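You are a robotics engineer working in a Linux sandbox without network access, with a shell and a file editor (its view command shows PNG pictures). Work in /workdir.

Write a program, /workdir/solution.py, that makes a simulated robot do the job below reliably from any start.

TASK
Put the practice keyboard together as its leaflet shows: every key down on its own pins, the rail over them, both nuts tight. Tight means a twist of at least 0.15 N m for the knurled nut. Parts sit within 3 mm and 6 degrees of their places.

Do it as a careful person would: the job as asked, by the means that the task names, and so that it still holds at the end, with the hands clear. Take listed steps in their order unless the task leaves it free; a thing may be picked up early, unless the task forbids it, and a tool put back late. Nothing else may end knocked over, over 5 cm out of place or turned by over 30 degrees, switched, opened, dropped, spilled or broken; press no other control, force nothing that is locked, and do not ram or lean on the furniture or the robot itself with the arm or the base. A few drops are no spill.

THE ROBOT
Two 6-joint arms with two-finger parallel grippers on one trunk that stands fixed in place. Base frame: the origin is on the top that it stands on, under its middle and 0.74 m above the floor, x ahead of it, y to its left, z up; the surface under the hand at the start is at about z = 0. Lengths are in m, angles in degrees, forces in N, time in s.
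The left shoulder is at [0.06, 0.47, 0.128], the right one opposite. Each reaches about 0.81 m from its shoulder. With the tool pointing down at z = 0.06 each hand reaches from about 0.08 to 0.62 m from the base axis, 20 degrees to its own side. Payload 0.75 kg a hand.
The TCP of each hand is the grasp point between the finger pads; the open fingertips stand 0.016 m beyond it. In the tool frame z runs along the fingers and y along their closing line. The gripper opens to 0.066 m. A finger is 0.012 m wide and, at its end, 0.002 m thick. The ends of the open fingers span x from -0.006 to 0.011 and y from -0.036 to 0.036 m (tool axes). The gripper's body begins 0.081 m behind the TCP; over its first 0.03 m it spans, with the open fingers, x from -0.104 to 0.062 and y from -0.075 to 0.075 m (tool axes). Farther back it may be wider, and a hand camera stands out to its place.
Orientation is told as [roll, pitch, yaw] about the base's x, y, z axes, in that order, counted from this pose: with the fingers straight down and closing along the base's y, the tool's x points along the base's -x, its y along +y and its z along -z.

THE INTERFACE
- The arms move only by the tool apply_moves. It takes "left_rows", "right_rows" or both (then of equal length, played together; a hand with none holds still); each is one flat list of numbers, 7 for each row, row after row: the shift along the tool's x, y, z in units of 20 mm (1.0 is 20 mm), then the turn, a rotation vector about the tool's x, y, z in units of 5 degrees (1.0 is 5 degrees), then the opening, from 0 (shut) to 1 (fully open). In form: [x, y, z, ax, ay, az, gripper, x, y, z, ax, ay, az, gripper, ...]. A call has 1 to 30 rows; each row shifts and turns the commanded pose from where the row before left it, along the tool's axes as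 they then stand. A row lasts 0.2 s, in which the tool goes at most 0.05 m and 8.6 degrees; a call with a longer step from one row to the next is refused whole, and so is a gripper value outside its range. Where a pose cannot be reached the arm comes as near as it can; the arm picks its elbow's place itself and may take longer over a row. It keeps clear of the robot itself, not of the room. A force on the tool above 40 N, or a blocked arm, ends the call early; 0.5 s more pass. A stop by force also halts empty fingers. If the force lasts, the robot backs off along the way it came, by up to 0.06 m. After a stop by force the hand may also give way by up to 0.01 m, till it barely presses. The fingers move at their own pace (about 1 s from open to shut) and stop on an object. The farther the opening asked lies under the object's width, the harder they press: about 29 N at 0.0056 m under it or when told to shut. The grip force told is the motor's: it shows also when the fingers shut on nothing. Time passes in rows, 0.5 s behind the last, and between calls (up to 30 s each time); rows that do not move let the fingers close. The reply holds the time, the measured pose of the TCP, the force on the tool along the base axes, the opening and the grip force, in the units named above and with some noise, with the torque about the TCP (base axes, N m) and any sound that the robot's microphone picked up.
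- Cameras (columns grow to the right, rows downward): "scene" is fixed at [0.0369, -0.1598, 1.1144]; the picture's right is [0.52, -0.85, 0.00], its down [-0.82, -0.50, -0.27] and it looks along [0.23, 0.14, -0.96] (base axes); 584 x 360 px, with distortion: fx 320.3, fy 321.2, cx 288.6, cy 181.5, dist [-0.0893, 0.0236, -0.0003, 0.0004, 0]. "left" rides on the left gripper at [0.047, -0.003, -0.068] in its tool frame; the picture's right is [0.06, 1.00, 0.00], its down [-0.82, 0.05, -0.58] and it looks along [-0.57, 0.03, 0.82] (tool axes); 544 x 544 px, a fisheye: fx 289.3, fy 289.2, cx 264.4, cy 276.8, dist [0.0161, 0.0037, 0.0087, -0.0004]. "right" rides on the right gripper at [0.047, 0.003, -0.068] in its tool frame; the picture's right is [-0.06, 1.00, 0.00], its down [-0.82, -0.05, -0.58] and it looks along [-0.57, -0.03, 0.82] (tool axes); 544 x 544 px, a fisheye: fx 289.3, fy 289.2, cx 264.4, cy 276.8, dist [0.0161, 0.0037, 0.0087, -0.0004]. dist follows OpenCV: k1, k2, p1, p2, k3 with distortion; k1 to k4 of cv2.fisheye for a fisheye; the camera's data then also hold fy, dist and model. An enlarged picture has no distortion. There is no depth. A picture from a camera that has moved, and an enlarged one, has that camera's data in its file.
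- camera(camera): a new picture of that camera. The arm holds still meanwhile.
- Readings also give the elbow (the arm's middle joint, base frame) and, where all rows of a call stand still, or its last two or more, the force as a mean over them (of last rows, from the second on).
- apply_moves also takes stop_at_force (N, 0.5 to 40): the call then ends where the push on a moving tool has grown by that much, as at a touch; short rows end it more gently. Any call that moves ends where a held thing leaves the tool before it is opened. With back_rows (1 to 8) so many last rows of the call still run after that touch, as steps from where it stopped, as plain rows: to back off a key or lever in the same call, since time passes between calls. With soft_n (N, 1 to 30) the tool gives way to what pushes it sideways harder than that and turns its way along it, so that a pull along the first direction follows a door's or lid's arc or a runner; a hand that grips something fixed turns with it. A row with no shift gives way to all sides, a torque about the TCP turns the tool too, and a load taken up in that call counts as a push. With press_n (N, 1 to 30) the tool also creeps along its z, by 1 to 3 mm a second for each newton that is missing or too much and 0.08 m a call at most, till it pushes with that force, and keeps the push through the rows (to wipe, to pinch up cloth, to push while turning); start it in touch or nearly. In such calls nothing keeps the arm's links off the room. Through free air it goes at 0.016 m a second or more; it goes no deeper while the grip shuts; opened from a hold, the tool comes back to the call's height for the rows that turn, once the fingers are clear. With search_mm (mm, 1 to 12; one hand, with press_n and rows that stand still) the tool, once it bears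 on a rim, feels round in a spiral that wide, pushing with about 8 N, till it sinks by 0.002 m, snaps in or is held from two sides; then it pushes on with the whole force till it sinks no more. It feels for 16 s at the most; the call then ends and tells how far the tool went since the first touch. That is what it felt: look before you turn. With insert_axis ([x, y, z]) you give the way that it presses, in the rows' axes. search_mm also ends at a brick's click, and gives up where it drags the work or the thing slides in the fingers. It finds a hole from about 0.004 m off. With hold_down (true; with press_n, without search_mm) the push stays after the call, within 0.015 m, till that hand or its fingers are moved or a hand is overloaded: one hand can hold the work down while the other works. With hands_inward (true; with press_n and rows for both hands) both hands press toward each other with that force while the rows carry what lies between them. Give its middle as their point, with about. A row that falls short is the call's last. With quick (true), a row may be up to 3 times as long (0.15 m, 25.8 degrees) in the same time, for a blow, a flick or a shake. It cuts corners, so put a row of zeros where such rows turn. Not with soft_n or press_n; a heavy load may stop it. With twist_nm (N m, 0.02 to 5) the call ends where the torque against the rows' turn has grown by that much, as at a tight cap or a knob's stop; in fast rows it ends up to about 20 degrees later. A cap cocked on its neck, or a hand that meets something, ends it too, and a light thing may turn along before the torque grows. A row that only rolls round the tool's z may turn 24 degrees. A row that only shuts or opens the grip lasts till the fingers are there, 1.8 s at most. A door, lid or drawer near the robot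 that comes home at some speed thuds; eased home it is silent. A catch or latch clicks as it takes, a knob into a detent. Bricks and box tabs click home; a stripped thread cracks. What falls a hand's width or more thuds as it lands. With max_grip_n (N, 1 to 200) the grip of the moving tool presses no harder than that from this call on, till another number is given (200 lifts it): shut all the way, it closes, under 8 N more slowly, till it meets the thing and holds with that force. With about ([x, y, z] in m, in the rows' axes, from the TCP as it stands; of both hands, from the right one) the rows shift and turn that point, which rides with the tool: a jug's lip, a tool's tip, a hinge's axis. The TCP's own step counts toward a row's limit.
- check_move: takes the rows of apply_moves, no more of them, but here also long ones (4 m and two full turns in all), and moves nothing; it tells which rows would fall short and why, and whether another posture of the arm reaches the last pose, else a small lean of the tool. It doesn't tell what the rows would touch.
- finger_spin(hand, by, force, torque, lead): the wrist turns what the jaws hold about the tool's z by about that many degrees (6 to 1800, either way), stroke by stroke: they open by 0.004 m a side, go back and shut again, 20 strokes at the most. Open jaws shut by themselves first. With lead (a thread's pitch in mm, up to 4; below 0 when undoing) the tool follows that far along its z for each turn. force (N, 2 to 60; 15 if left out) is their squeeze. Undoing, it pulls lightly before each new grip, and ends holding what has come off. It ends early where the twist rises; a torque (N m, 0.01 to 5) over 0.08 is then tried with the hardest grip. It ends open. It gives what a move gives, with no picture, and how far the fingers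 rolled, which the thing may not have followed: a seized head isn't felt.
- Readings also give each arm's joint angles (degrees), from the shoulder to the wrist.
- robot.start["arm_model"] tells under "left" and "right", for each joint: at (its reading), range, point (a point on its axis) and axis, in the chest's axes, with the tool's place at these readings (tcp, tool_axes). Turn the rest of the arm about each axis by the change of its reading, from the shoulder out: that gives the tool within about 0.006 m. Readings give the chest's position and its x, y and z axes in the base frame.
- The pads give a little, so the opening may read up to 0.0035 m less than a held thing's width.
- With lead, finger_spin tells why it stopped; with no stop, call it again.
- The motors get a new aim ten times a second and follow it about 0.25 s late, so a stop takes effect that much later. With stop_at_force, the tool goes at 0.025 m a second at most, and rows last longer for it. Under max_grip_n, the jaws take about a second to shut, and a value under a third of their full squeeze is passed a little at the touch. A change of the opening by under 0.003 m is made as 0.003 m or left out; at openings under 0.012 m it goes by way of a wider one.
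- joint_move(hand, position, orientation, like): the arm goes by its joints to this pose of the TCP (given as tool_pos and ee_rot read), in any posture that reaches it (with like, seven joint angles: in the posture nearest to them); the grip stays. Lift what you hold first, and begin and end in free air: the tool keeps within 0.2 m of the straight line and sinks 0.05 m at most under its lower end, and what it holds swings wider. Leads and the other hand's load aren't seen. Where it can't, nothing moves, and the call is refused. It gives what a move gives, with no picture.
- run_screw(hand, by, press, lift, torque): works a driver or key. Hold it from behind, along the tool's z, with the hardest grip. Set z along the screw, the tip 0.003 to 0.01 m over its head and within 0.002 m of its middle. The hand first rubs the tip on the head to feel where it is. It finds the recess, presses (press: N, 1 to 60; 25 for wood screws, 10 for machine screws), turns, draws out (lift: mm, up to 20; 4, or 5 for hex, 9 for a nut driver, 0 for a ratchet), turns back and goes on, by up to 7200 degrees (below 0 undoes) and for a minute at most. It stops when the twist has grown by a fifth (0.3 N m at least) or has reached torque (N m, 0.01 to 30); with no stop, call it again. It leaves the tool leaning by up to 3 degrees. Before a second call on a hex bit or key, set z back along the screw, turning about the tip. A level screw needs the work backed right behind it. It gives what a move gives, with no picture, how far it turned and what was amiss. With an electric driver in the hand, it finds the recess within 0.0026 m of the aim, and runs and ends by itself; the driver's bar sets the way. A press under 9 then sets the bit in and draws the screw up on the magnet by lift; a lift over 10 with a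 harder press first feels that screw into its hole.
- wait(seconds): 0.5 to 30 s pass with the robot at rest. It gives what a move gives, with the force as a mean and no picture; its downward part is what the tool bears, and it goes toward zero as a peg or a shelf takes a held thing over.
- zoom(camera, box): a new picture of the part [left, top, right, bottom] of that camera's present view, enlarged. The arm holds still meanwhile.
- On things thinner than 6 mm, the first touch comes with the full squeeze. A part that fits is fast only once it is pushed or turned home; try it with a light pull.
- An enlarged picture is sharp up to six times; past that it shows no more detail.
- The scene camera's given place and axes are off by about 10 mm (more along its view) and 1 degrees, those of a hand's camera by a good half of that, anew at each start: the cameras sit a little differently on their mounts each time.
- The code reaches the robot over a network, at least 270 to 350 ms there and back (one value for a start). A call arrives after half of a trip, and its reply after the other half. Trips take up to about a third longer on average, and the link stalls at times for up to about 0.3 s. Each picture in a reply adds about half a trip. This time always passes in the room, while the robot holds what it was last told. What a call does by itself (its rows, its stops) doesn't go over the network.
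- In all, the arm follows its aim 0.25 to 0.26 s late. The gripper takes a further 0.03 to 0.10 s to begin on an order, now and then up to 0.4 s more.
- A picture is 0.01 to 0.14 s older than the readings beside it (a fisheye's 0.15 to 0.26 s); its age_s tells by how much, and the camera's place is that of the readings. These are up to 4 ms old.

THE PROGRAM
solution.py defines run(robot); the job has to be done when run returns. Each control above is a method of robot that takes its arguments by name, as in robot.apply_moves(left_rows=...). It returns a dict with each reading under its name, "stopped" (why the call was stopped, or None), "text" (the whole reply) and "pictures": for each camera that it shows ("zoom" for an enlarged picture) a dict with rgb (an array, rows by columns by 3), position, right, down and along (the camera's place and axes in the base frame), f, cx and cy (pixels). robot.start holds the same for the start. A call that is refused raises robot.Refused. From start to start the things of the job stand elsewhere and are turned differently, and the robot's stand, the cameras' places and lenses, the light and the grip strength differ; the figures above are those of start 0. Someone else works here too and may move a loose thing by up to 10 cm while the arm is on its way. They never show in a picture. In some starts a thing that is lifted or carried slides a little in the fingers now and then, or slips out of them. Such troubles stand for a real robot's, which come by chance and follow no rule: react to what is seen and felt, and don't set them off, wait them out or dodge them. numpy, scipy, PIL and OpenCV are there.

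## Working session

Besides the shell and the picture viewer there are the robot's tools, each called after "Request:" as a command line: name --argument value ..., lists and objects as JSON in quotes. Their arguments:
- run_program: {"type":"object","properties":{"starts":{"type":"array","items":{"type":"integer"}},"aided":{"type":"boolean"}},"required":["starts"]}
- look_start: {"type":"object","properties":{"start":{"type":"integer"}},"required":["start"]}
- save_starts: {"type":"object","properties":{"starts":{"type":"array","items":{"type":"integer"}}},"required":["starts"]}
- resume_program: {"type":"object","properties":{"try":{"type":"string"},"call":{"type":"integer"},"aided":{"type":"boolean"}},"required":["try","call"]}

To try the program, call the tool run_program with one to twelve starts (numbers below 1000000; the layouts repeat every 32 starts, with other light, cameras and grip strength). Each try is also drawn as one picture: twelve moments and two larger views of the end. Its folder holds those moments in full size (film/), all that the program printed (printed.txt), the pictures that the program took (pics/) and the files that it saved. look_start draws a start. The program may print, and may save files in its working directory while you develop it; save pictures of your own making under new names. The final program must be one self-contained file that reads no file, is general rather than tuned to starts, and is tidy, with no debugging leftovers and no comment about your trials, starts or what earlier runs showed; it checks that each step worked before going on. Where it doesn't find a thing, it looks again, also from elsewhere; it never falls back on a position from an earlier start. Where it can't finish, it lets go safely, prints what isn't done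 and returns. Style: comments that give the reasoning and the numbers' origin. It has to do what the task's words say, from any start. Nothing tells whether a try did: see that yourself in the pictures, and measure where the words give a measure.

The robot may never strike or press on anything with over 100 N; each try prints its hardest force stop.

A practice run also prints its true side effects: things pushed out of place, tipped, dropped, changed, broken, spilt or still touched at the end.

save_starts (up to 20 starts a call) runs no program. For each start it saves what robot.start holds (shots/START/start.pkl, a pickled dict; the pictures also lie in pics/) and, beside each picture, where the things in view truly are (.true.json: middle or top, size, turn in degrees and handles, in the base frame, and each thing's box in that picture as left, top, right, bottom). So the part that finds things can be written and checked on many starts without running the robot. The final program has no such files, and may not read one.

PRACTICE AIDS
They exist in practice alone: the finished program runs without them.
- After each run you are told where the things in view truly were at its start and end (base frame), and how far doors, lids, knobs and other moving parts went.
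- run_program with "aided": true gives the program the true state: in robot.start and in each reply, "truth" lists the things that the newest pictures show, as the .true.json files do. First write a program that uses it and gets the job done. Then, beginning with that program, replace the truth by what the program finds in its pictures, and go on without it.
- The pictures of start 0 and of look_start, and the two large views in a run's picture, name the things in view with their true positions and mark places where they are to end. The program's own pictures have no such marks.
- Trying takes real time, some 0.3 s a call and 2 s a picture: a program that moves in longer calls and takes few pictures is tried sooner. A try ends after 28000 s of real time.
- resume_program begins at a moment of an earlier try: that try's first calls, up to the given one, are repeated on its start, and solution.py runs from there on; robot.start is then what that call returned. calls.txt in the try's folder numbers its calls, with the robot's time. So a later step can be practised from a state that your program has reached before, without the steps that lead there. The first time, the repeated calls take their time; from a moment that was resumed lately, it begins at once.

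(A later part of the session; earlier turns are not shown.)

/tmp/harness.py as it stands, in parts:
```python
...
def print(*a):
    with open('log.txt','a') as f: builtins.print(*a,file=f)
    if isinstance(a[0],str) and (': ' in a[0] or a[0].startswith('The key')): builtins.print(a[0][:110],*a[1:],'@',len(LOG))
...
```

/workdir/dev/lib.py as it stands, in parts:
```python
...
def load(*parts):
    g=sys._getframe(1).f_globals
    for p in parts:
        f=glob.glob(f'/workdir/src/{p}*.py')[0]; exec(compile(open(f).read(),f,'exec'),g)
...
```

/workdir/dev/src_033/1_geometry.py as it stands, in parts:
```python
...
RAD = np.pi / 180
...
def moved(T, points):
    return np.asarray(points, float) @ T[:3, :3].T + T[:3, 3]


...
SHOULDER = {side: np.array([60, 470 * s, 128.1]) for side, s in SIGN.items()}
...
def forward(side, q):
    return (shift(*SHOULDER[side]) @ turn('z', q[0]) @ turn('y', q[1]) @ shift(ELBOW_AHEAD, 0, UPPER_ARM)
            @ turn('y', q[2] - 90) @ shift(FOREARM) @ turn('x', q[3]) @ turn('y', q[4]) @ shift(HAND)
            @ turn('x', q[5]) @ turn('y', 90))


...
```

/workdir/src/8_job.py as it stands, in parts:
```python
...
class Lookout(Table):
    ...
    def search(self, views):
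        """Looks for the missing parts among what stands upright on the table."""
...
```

View /workdir/pics/m.png

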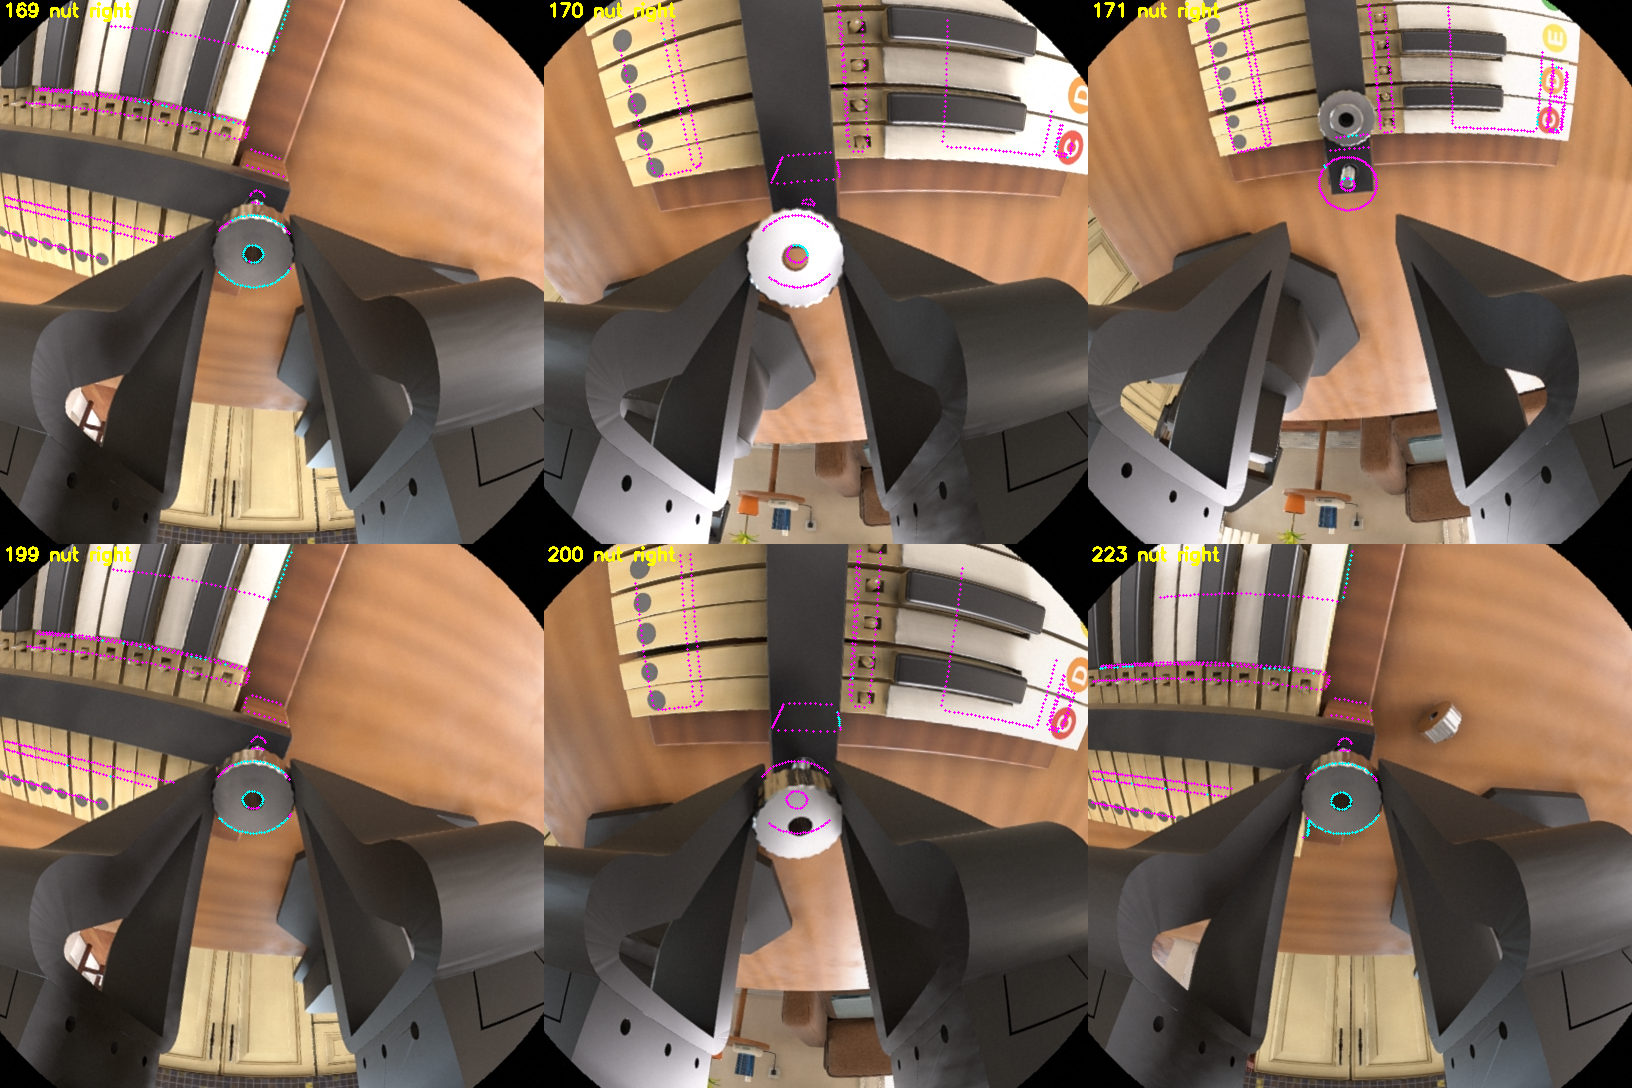

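```bash
cd /workdir; cat dev/n1.py; python3 dev/n1.py 035_start303 170 170 | cut -c1-250; cat dev/nuts.sh; grep -h "pushed" runs/03[1245]*/log.txt | head -120
```

```text
import sys; sys.path.insert(0,'dev')
from lib import *
load(1,2,3,4,5,6,7)
np.set_printoptions(precision=1,suppress=True,linewidth=200)
run=glob.glob(f'runs/{sys.argv[1]}')[0]; C=pickle.load(open(run+'/calls.pkl','rb')); lo,hi=int(sys.argv[2]),int(sys.argv[3])
for side,n,t,cmd,q,lag,F,M,w,o in C:
    if lo<=n<=hi:
        A=forward(side,cmd[-1].astype(float)); B=forward(side,q)
        print(n,t,len(cmd)-1,'at',moved(B,[0,0,12]),'cmd-at',moved(A,[0,0,12])-moved(B,[0,0,12]),'dq',cmd[-1]-q,'F',F,'w%.1f'%w)
print(q)
170 1396.6 6 at [ 207.8 -327.4   90.1] cmd-at [ 1.  -0.9  1. ] dq [-0.2 -0.1 -0.1 -0.2  0.2 -0.1] F [0.3, 0.0, 2.7] w23.4
170 1398.6 6 at [ 206.2 -328.    89.6] cmd-at [ 2.4 -0.7  1.6] dq [-0.6 -0.2 -0.1 -0.  -0.1 -0.7] F [0.1, -0.1, 2.3] w23.4
170 1400.6 6 at [ 207.4 -328.5   91. ] cmd-at [ 1.9 -0.6  0.5] dq [-0.5 -0.1 -0.   0.  -0.2 -0.5] F [0.1, 0.2, 3.1] w23.4
170 1402.6 6 at [ 207.8 -330.1   81.6] cmd-at [-0.4 -0.7 -2.7] dq [-0.   0.6  0.1 -0.  -0.1  0.4] F [-2.3, -1.5, 13.5] w22.3
170 1404.0 3 at [ 207.5 -330.8   74.6] cmd-at [-1.2 -1.1 -1. ] dq [ 0.1  0.2  0.1 -0.1  0.2  0.2] F [1.1, -0.1, 8.4] w22.2
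170 1414.3 43 at [ 204.8 -331.    72.1] cmd-at [ 1.5 -0.8  1.4] dq [-0.5 -0.2 -0.1  0.   0.1  0.2] F [-0.8, 1.0, 2.1] w20.1
[  0.6 -26.5 120.8  -0.8  86.6  -1.9]
#!/bin/bash
# last stroke of each nut: truth and twist peak
for f in runs/$1/log.txt; do echo -n "${f:5:13} "; awk '/^tighten/{n=0;s=s" | "$2" "$3} /^   stroke/{n++} /^   twist/{m=0; gsub(/[\[\]]/,""); for(i=4;i<=NF;i++){a=($i+$(i-1)+$(i-2))/3; if(a>m)m=a}; s=s sprintf(" %.2f",m)} /^   stroke.* 2$/{match($0,/\(\[[^]]*\]/); s=s" n"n" "substr($0,RSTART+1,RLENGTH)} END{print s}' $f; done
  pushed 5 [ 0.25 -0.6   4.72] -148 right
  pushed 7 [-0.26 -1.82 11.55] 130 right
  pushed 10 [ 1.12 -1.33  3.83] 129 right
  pushed 0 [-0.4  -1.29 10.68] 20 left
  pushed 1 [ 0.39 -0.56 10.65] 20 left
  pushed 2 [ 1.11  0.22 10.64] 20 left
  pushed 3 [ 0.83  1.14 10.66] 20 left
  pushed 4 [-0.63 -0.82 10.08] 20 left
  pushed 5 [0.6  0.51 9.96] 20 left
  pushed 6 [-1.25  0.19  3.55] 20 left
  pushed 0 [ 0.56 -0.74  5.1 ] 123 right
  pushed 0 [ 0.22 -1.4   5.14] 130 right
  pushed 0 [ 0.65 -1.2   6.62] 107 right
  pushed 2 [-0.18 -0.92  5.49] 122 right
  pushed 0 [ 0.2  -1.97  4.45] 100 right
  pushed 1 [ 0.48 -0.08  4.11] 120 right
  pushed 0 [ 0.04 -0.95  6.63] 101 right
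  pushed 1 [-0.49 -0.27  4.93] 7 left
  pushed 1 [ 0.14 -0.37  6.09] 105 right
  pushed 2 [ 0.32 -0.88  4.73] 120 right
  pushed 0 [ 0.33 -1.48  5.69] 92 right
  pushed 1 [-0.77  0.65  4.85] 3 left
  pushed 4 [ 0.18 -0.17  6.16] 106 right
  pushed 2 [-0.7  -0.28  4.71] 16 left
  pushed 1 [-0.04  0.52  5.37] 111 right
  pushed 0 [ 0.62 -0.22  5.15] 129 right
  pushed 0 [ 0.55 -1.56  5.78] 114 right
  pushed 1 [-0.42  0.62  5.04] -49 right
  pushed 0 [-0.82  0.63  5.71] -35 right
  pushed 0 [ 0.36 -1.53  5.36] 115 right
  pushed 3 [-0.67  0.03  4.47] 94 right
  pushed 0 [-0.39 -0.7   5.21] 48 right
  pushed 0 [ 0.03 -0.19  5.15] 24 right
  pushed 0 [-0.41 -1.1   5.73] 46 right
  pushed 0 [-0.11 -0.44  5.5 ] 24 right
  pushed 2 [ 0.33 -0.1   6.3 ] -151 right
  pushed 2 [0.77 0.53 4.41] -128 right
  pushed 1 [-0.41  0.14  4.81] 43 right
  pushed 1 [-0.05  0.65  6.21] 22 right
  pushed 0 [-0.21 -0.27  5.45] 10 left
  pushed 0 [-0.02 -0.6   5.42] 113 right
  pushed 0 [-0.56  0.26  4.09] -76 right
  pushed 15 [-0.12  0.66  5.46] -41 right
  pushed 2 [ 0.34 -0.26  5.19] 108 right
  pushed 0 [ 0.58 -1.7   5.13] 87 right
  pushed 0 [ 0.17 -0.93  5.65] 128 right
  pushed 0 [ 0.36 -0.83  6.46] 112 right
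  pushed 2 [-0.8  -0.58  4.32] 54 right
  pushed 15 [-0.42  0.8   8.4 ] -64 right
  pushed 0 [ 0.69 -1.1   4.88] 115 right
  pushed 0 [ 0.86 -1.54  5.67] 91 right
  pushed 1 [-0.42 -0.56  4.89] 19 left
  pushed 0 [ 0.6  -0.44  4.97] 117 right
  pushed 0 [ 0.21 -1.08  5.81] 122 right
  pushed 0 [ 0.49 -1.38  5.31] 101 right
  pushed 0 [-0.44 -0.28  5.7 ] 15 left
  pushed 0 [ 0.78 -1.    6.32] 113 right
  pushed 0 [-0.88 -0.91  5.25] 15 left
  pushed 2 [ 0.3  -1.28  4.97] 118 right
  pushed 0 [-2.81 -0.11  4.01] -69 right
  pushed 0 [-3.11  1.31  3.98] -69 right
  pushed 0 [-3.1   1.25  5.  ] -77 right
  pushed 3 [ 0.14 -0.88  5.57] 113 right
  pushed 3 [ 0.71 -0.98  5.9 ] 87 right
  pushed 1 [-0.29  0.02  4.81] 17 left
  pushed 1 [-1.02  1.08  4.26] 127 right
  pushed 0 [ 0.35 -1.64  6.46] 129 right
  pushed 0 [ 0.03 -1.28  6.16] 112 right
  pushed 1 [-0.11 -0.08  5.71] 16 left
  pushed 0 [0.2  0.08 4.92] 120 right
  pushed 0 [-1.29 -0.54  4.82] 13 left
  pushed 0 [ 0.3  -0.58  7.39] 109 right
  pushed 1 [0.17 0.21 5.55] 6 left
  pushed 1 [-0.53  0.92  4.32] 104 right
  pushed 0 [-0.09  0.44  5.54] 132 right
  pushed 0 [-0.36  0.11  5.34] 117 right
```

```bash
cd /workdir; cat > dev/r1.py <<'E'
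import sys; sys.path.insert(0,'dev')
from lib import *
import re
load(1,2,3,4,5,6,7)
np.set_printoptions(precision=1,suppress=True,linewidth=200)
rows=[]
for f in sorted(glob.glob('runs/0[23]*/log.txt')):
    if f<'runs/027': continue
    L=open(f).read().split('\n'); cur=None
    for l in L:
        if m:=re.match(r'  reach \w+ \[([^\]]*)\]',l):
            q=np.array(m[1].split(),float); T=forward('left',q); r=np.hypot(*(moved(T,[0,0,16])-SHOULDER['left'])[:2]); cur=dict(f=f[5:17],r=r,q=q,p=[],push=[]); 
        if m:=re.match(r'   peck (\d+) \[([^\]]*)\] \[([^\]]*)\] (\S+)',l):
            if m[1]=='0': rows.append(cur)
            cur['p'].append([*map(float,m[3].split()),float(m[4])])
        if m:=re.match(r'  pushed (\d+) \[([^\]]*)\]',l): cur['push'].append(np.array(m[2].split(),float))
        if (m:=re.match(r'  held \d+ (\S+) (\d+) \[([^\]]*)\]',l)) and cur and cur['p'] and 'held' not in cur: cur['held']=(m[1],np.array(m[3].split(),float))
rows.sort(key=lambda c:c['r'])
print(len(rows))
for c in rows:
    P=np.array(c['p']); miss=P[P[:,2]>11.5]
    print(c['f'],'%.0f'%c['r'],len(P),'first',P[0],'miss',miss[:,2:].mean(0) if len(miss) else '',c['push'][-1] if c['push'] else '',c.get('held',[''])[0])
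E
python3 dev/r1.py | awk 'NR<=45 || NR%4==0'
```

```text
Traceback (most recent call last):
  File "/workdir/dev/r1.py", line 15, in <module>
    cur['p'].append([*map(float,m[3].split()),float(m[4])])
    ~~~^^^^^
TypeError: 'NoneType' object is not subscriptable
```

```bash
cd /workdir; sed -i "s/if m:=re.match(r'   peck/if cur is None: continue\n        if m:=re.match(r'   peck/" dev/r1.py; python3 dev/r1.py | awk 'NR<=45 || NR%4==0'
```

```text
25
035_start303 204 1 first [-2.  -0.3 11.2 13.5] miss  [-2.8 -0.1  4. ] 0.10
035_start303 204 1 first [-2.1  0.3  9.4  9.1] miss  [-3.1  1.3  4. ] 0.00
035_start303 204 1 first [-2.5  1.1  8.8  7.5] miss  [-3.1  1.2  5. ] 0.08
035_start311 340 1 first [ 0.5 -0.4  8.9 -1.3] miss  [-0.4  0.1  5.3] 0.62
035_start306 354 1 first [ 0.5 -1.   8.8  2.2] miss  [ 0.  -1.3  6.2] 0.55
035_start304 367 4 first [-0.6  1.8 13.8  6.7] miss [13.7 11. ] [ 0.7 -1.   5.9] 0.64
035_start300 395 1 first [ 0.2 -1.4  8.7  0.3] miss  [ 0.5 -1.4  5.3] 0.46
035_start309 421 1 first [ 0.3 -0.6  7.5 -2.1] miss  [ 0.3 -0.6  7.4] 0.67
035_start310 433 2 first [ 1.4 -0.7 12.2  8.6] miss [12.2  8.6] [-0.5  0.9  4.3] 0.65
035_start305 439 2 first [ 1.5 -0.9 12.3 10.9] miss [12.3 10.9] [-1.   1.1  4.3] 0.76
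034_start291 440 1 first [0.8 0.2 8.5 2.9] miss  [ 0.6 -0.4  5. ] 0.73
035_start308 442 1 first [ 0.2 -0.1  8.1 -0.9] miss  [0.2 0.1 4.9] 0.72
035_start302 449 3 first [ 0.2  1.1 13.2  6.7] miss [13.1  7.1] [ 0.3 -1.3  5. ] 0.58
035_start301 453 1 first [ 0.9 -0.6  9.2  1.6] miss  [ 0.8 -1.   6.3] 0.35
035_start305 470 2 first [-0.5 -0.8 12.7  6.9] miss [12.7  6.9] [-0.3  0.   4.8] 0.77
035_start301 484 1 first [-0.4 -0.2  9.7  2.4] miss  [-0.4 -0.3  5.7] 0.77
035_start304 488 4 first [-0.1  0.9 13.5  7.8] miss [13.4  7.9] [ 0.1 -0.9  5.6] 0.79
034_start291 494 2 first [ 1.   0.  12.5  4.5] miss [12.5  4.5] [-0.4 -0.6  4.9] 0.82
035_start308 494 2 first [-1.1 -1.9 13.4  9.8] miss [13.4  9.8] [-0.1 -0.1  5.7] 0.84
035_start302 500 1 first [-0.8 -1.2  6.8  1. ] miss  [-0.9 -0.9  5.2] 0.74
035_start310 511 2 first [-0.9 -0.7 13.2  8.8] miss [13.2  8.8] [0.2 0.2 5.5] 0.69
035_start309 524 1 first [-1.  -0.6  8.4  1.7] miss  [-1.3 -0.5  4.8] 0.73
035_start306 525 1 first [ 0.3 -1.6  6.5  2.2] miss  [ 0.3 -1.6  6.5] 0.83
035_start311 526 1 first [-0.1  0.4  5.5 -2.3] miss  [-0.1  0.4  5.5] 0.89
035_start300 541 1 first [ 0.2 -1.1  5.9 -2. ] miss  [ 0.2 -1.1  5.8] 0.77
```

```bash
cd /workdir; cat > dev/r2.py <<'E'
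import sys; sys.path.insert(0,'dev')
from lib import *
load(1,2,3,4,5,6,7)
np.set_printoptions(precision=1,suppress=True,linewidth=200)
R=[]
for f in sorted(glob.glob('runs/0[23]*/calls.pkl')):
    if f<'runs/026': continue
    C=pickle.load(open(f,'rb'))
    for i,c in enumerate(C):
        if len(c)!=10: continue
        side,n,t,cmd,q,lag,F,M,w,o=c
        if len(cmd)==7 and o==0 and 19<w<26 and abs(np.diff(cmd[2:],axis=0)[:,[0,2,3,4,5]]).max()<1e-4 and np.diff(cmd[3:],axis=0)[:,1].min()>0:
            T=forward(side,q); r=np.hypot(*(moved(T,[0,0,16])-SHOULDER[side])[:2])
            d=cmd[-1]-q-lag[1]
            R.append((r,F[2],d[1],d[2],d[1]*RAD*r,w-C[i-1][8],int(f[5:8]),int(f.split('start')[1].split('/')[0])))
R=np.array(R); print(len(R))
for lo,hi in ((0,250),(250,300),(300,350),(350,400),(400,450),(450,500),(500,600)):
    S=R[(R[:,0]>=lo)&(R[:,0]<hi)]; M=S[S[:,1]>5.5]
    print(lo,len(S),len(M),'F',np.percentile(M[:,1],[10,50,90]) if len(M) else '','dq2',np.median(M[:,2]).round(2),'dq3',np.median(M[:,3]).round(2),'mm',np.median(M[:,4]).round(1),'dw<-.3',(M[:,5]<-.3).sum())
print(R[R[:,0]<335])
E
python3 dev/r2.py 2>&1 | head -70
```

```text
numpy/_core/fromnumeric.py:3860: RuntimeWarning: Mean of empty slice.
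  return _methods._mean(a, axis=axis, dtype=dtype,
numpy/_core/_methods.py:144: RuntimeWarning: invalid value encountered in scalar divide
  ret = ret.dtype.type(ret / rcount)
364
0 6 5 F [ 8.1 12.1 16.7] dq2 0.68 dq3 0.07 mm 2.5 dw<-.3 3
250 0 0 F  dq2 nan dq3 nan mm nan dw<-.3 0
300 25 11 F [ 9.9 11.2 15.1] dq2 0.68 dq3 -0.08 mm 3.6 dw<-.3 0
350 39 23 F [ 8.3 11.7 14.7] dq2 0.79 dq3 -0.09 mm 5.0 dw<-.3 0
400 74 33 F [ 6.6  9.7 12.4] dq2 0.64 dq3 -0.14 mm 4.9 dw<-.3 0
450 86 39 F [ 6.7  7.8 10. ] dq2 0.6 dq3 -0.42 mm 5.2 dw<-.3 0
500 134 57 F [ 5.9  7.9 11.2] dq2 0.53 dq3 -0.04 mm 5.1 dw<-.3 0
[[333.8   2.5   0.3  -0.3   1.9   0.   27.  130. ]
 [330.5   0.8  -0.1   0.1  -0.8   0.   28.  130. ]
 [306.2  11.3   0.7   0.1   3.6   0.   29.  171. ]
 [310.1   5.2   0.3  -0.3   1.5   0.   29.  171. ]
 [308.   10.2   0.6   0.2   3.3   0.   29.  171. ]
 [307.6  11.2   0.6   0.3   3.4   0.   29.  171. ]
 [307.5   1.7   0.2   0.1   1.2   0.   29.  171. ]
 [204.4  18.8   1.    0.1   3.5  -0.4  29.  175. ]
 [206.4  -0.1  -0.1  -0.2  -0.5   0.   29.  175. ]
 [333.5  11.2   0.8  -0.    4.8   0.3  30.  211. ]
 [334.8  -0.6   0.1  -0.3   0.4  -0.3  30.  211. ]
 [332.4   0.3  -0.   -0.2  -0.1   0.   31.  226. ]
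 [333.1   3.1   0.3  -0.2   1.9   0.   31.  248. ]
 [334.7   2.1   0.3  -0.1   1.7   0.   31.  255. ]
 [313.4  12.9   0.9  -0.1   4.9   0.   32.  251. ]
 [316.9   7.6   0.3  -0.2   1.7  -0.2  32.  251. ]
 [313.8  15.6   0.9  -0.2   5.1   0.   32.  251. ]
 [314.9   0.4   0.2  -0.7   1.3   0.   32.  251. ]
 [307.6  15.1   1.   -0.1   5.4   0.   32.  267. ]
 [309.   -0.3   0.1  -0.7   0.7   0.   32.  267. ]
 [206.6  12.1   0.7   0.2   2.5   0.   32.  271. ]
 [203.2  13.5   0.7   0.2   2.6  -1.1  35.  303. ]
 [202.2   9.1   0.4   0.    1.5  -1.5  35.  303. ]
 [202.3   7.5   0.3  -0.1   1.    0.1  35.  303. ]]
```

```bash
cd /workdir; cat > dev/r3.py <<'E'
import sys; sys.path.insert(0,'dev')
from lib import *
import re
load(1,2,3,4,5,6,7)
np.set_printoptions(precision=1,suppress=True,linewidth=200)
R=[]
for f in sorted(glob.glob('runs/0[23]*/calls.pkl')):
    if f<'runs/026': continue
    C=pickle.load(open(f,'rb')); L=open(f.replace('calls.pkl','log.txt')).read(); G={}
    for i,c in enumerate(C):
        if len(c)!=10: continue
        side,n,t,cmd,q,lag,F,M,w,o=c
        if len(cmd)==7 and o==0 and 19<w<26 and abs(np.diff(cmd[2:],axis=0)[:,[0,2,3,4,5]]).max()<1e-4 and np.diff(cmd[3:],axis=0)[:,1].min()>0: G.setdefault(n,[]).append(i)
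    for n,I in G.items():
        w0=C[I[0]-1][8]; w1=C[min(I[-1]+1,len(C)-1)][8]; w2=C[min(I[-1]+2,len(C)-1)][8]
        m=re.search(r'  held %d (\S+)'%n,L); rest=L[m.end():] if m else ''; s=re.search(r'SEATED \d+ (\S+) \[([^\]]*)\]|RETRY|nut: .*',rest)
        R.append((round(w1-w0,1),round(w2-w0,1),w0,f[5:17],n,len(I),m and m[1],s and s[0][:60]))
print(len(R))
for r in sorted(R)[:16]: print(*r)
print()
for r in sorted(R,key=lambda r:float(r[6] or 9))[:16]: print(*r)
print()
for r in R:
    if r[-1] and (not r[-1].startswith('SEATED') or float(r[-1].split()[2])<0.36): print(*r)
E
python3 dev/r3.py 2>&1 | head -70
```

```text
129
-2.6 -3.4 23.900000000000002 035_start303 200 1 0.00 SEATED 201 0.00 [ 0.19 -0.46  5.04 -0.07  0.02 -0.19]
-1.6 -2.9 23.900000000000002 035_start303 224 1 0.08 SEATED 225 0.08 [-0.73 -1.55  4.52  0.39 -0.03  0.23]
-1.3 -1.3 23.5 032_start272 172 1 0.75 SEATED 173 0.80 [-0.1  -0.35  5.26 -0.43 -0.03 -0.02]
-1.2 -3.3 23.400000000000002 035_start303 170 1 0.10 SEATED 171 0.03 [-0.14 -1.29  4.57  0.44  0.01 -0.21]
-1.2 -1.2 23.5 032_start274 159 1 0.85 SEATED 160 0.95 [-1.02  0.2   5.58 -1.14 -0.23  0.2 ]
-1.1 -1.1 23.2 028_start146 159 11 0.88 SEATED 160 0.92 [ 0.32 -0.02  5.25 -0.67  0.37 -0.23]
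-1.0 -1.2 23.3 032_start263 164 1 0.93 SEATED 165 0.90 [-0.06  0.39  4.67  0.63 -0.22  0.25]
-0.9 -1.2 23.400000000000002 035_start311 187 1 0.62 SEATED 188 0.79 [ 0.67  0.51  4.28 -0.28 -0.02  0.07]
-0.6 -1.2 23.5 029_start167 161 1 0.91 SEATED 162 0.89 [-0.54 -0.43  5.04  1.21 -0.2   0.05]
-0.5 -1.8 24.0 031_start211 172 1 0.86 SEATED 173 0.96 [ 0.47 -0.6   5.22  0.87 -0.12  0.05]
-0.4 -1.4 23.5 030_start206 157 1 0.74 SEATED 158 0.78 [ 0.32 -0.24  4.85  0.77  0.02 -0.01]
-0.4 -1.4 23.599999999999998 031_start248 179 1 0.64 SEATED 180 0.74 [-1.19 -0.3   3.75  0.53 -0.21  0.15]
-0.4 -1.4 23.599999999999998 035_start310 180 2 0.65 SEATED 181 0.71 [-1.23 -0.74  4.29  1.12 -0.08  0.07]
-0.4 -1.3 23.5 029_start177 162 1 0.72 SEATED 163 0.73 [-0.15 -0.62  4.91  0.44 -0.06 -0.62]
-0.4 -0.6 22.700000000000003 029_start175 161 2 0.55 SEATED 162 0.82 [-0.84  0.1   5.7   0.38 -0.01 -0.12]
-0.4 -0.4 22.700000000000003 029_start170 195 1 0.90 SEATED 196 0.88 [ 0.17 -0.11  5.94  0.54 -0.24 -0.01]

-2.6 -3.4 23.900000000000002 035_start303 200 1 0.00 SEATED 201 0.00 [ 0.19 -0.46  5.04 -0.07  0.02 -0.19]
-1.6 -2.9 23.900000000000002 035_start303 224 1 0.08 SEATED 225 0.08 [-0.73 -1.55  4.52  0.39 -0.03  0.23]
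-1.2 -3.3 23.400000000000002 035_start303 170 1 0.10 SEATED 171 0.03 [-0.14 -1.29  4.57  0.44  0.01 -0.21]
0.0 0.1 22.1 035_start301 191 1 0.35 SEATED 192 0.74 [ 0.31  0.07  6.19  0.26 -0.13  0.35]
0.0 0.0 23.8 027_start146 205 2 0.42 SEATED 206 0.77 [-1.56 -1.7   6.68  1.13 -0.06  0.53]
0.0 0.5 22.1 032_start284 163 16 0.43 SEATED 164 0.81 [ 0.54  0.01  4.2  -0.06  0.04 -0.03]
0.0 0.0 22.2 031_start211 189 1 0.45 SEATED 190 0.72 [ 1.35  0.13  5.92 -0.23  0.12  0.27]
0.0 0.0 23.8 028_start146 219 2 0.46 SEATED 220 0.75 [-0.58 -1.3   4.83  0.92 -0.    0.27]
0.0 0.0 22.1 035_start300 188 1 0.46 SEATED 189 0.74 [-0.59 -0.65  5.29 -0.49 -0.08 -0.03]
0.0 0.0 22.0 032_start261 165 1 0.47 SEATED 166 0.67 [-0.15  0.33  5.52 -0.12  0.   -0.03]
0.0 0.0 22.2 030_start211 188 2 0.49 SEATED 189 0.76 [ 2.14  0.02  5.76 -0.22  0.23  0.08]
0.0 0.0 22.0 029_start188 159 7 0.51 SEATED 160 0.83 [-0.28 -0.39  4.27  0.18 -0.23  0.24]
0.0 0.0 22.3 031_start226 172 1 0.51 SEATED 173 0.55 [ 0.42  0.89  4.64 -1.41  0.01 -0.01]
-0.3 -0.3 22.5 029_start166 193 3 0.52 SEATED 194 0.75 [ 0.67  1.55  5.4  -1.09  0.06 -0.12]
0.0 -1.2 23.7 027_start130 213 1 0.54 SEATED 214 0.78 [-0.44 -0.52  5.    0.23 -0.12  0.23]
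0.0 0.0 22.3 029_start183 183 3 0.54 SEATED 184 0.75 [-0.05 -0.28  5.39  0.35 -0.02  0.03]

0.0 0.0 22.5 029_start176 183 16 0.86 RETRY
0.0 0.0 22.0 030_start212 160 16 0.55 RETRY
0.0 0.0 22.1 032_start284 159 16 0.63 RETRY
0.0 0.0 22.1 032_start284 161 16 0.62 RETRY
-1.2 -3.3 23.400000000000002 035_start303 170 1 0.10 SEATED 171 0.03 [-0.14 -1.29  4.57  0.44  0.01 -0.21]
-2.6 -3.4 23.900000000000002 035_start303 200 1 0.00 SEATED 201 0.00 [ 0.19 -0.46  5.04 -0.07  0.02 -0.19]
-1.6 -2.9 23.900000000000002 035_start303 224 1 0.08 SEATED 225 0.08 [-0.73 -1.55  4.52  0.39 -0.03  0.23]
```

```bash
cd /workdir; python3 - <<'E'
import glob,re,numpy as np
n=0
for f in sorted(glob.glob('runs/0*/log.txt')):
    n+=1
    for l in open(f):
        if m:=re.match(r"  bed (\d+) (\[.*?\]) \[([^\]]*)\]",l):
            try: g=np.array(m[3].split(),float)
            except: continue
            if np.hypot(*g[:2])>14 or 'made out' in l: print(f[5:18],l.strip()[:130])
        if 'made out' in l: print(f[5:18],l.strip()[:100])
print(n)
E
ls runs/035_start307; grep -i -A12 "side eff\|moved" runs/035_start307/*.txt | grep -v "^runs/035_start307/log\|calls.txt" | head -20
```

```text
019_start34/l nut: the bed is not to be made out
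019_start34/l nut: the bed is not to be made out
023_start98/l bed 166 ['0.03', '0.18', '0.50'] [-13.08 -28.05  -1.75  -0.04   0.62  -4.6 ]
035_start307/ rail: the bed is not to be made out
035_start307/ rail: the bed is not to be made out
035_start307/ rail: the bed is not to be made out
146
calls.pkl
calls.txt
film
film.png
log.pkl
log.txt
log2.pkl
pics
printed.txt
solution.py
states.pkl
--
--
--
--
--
--
```

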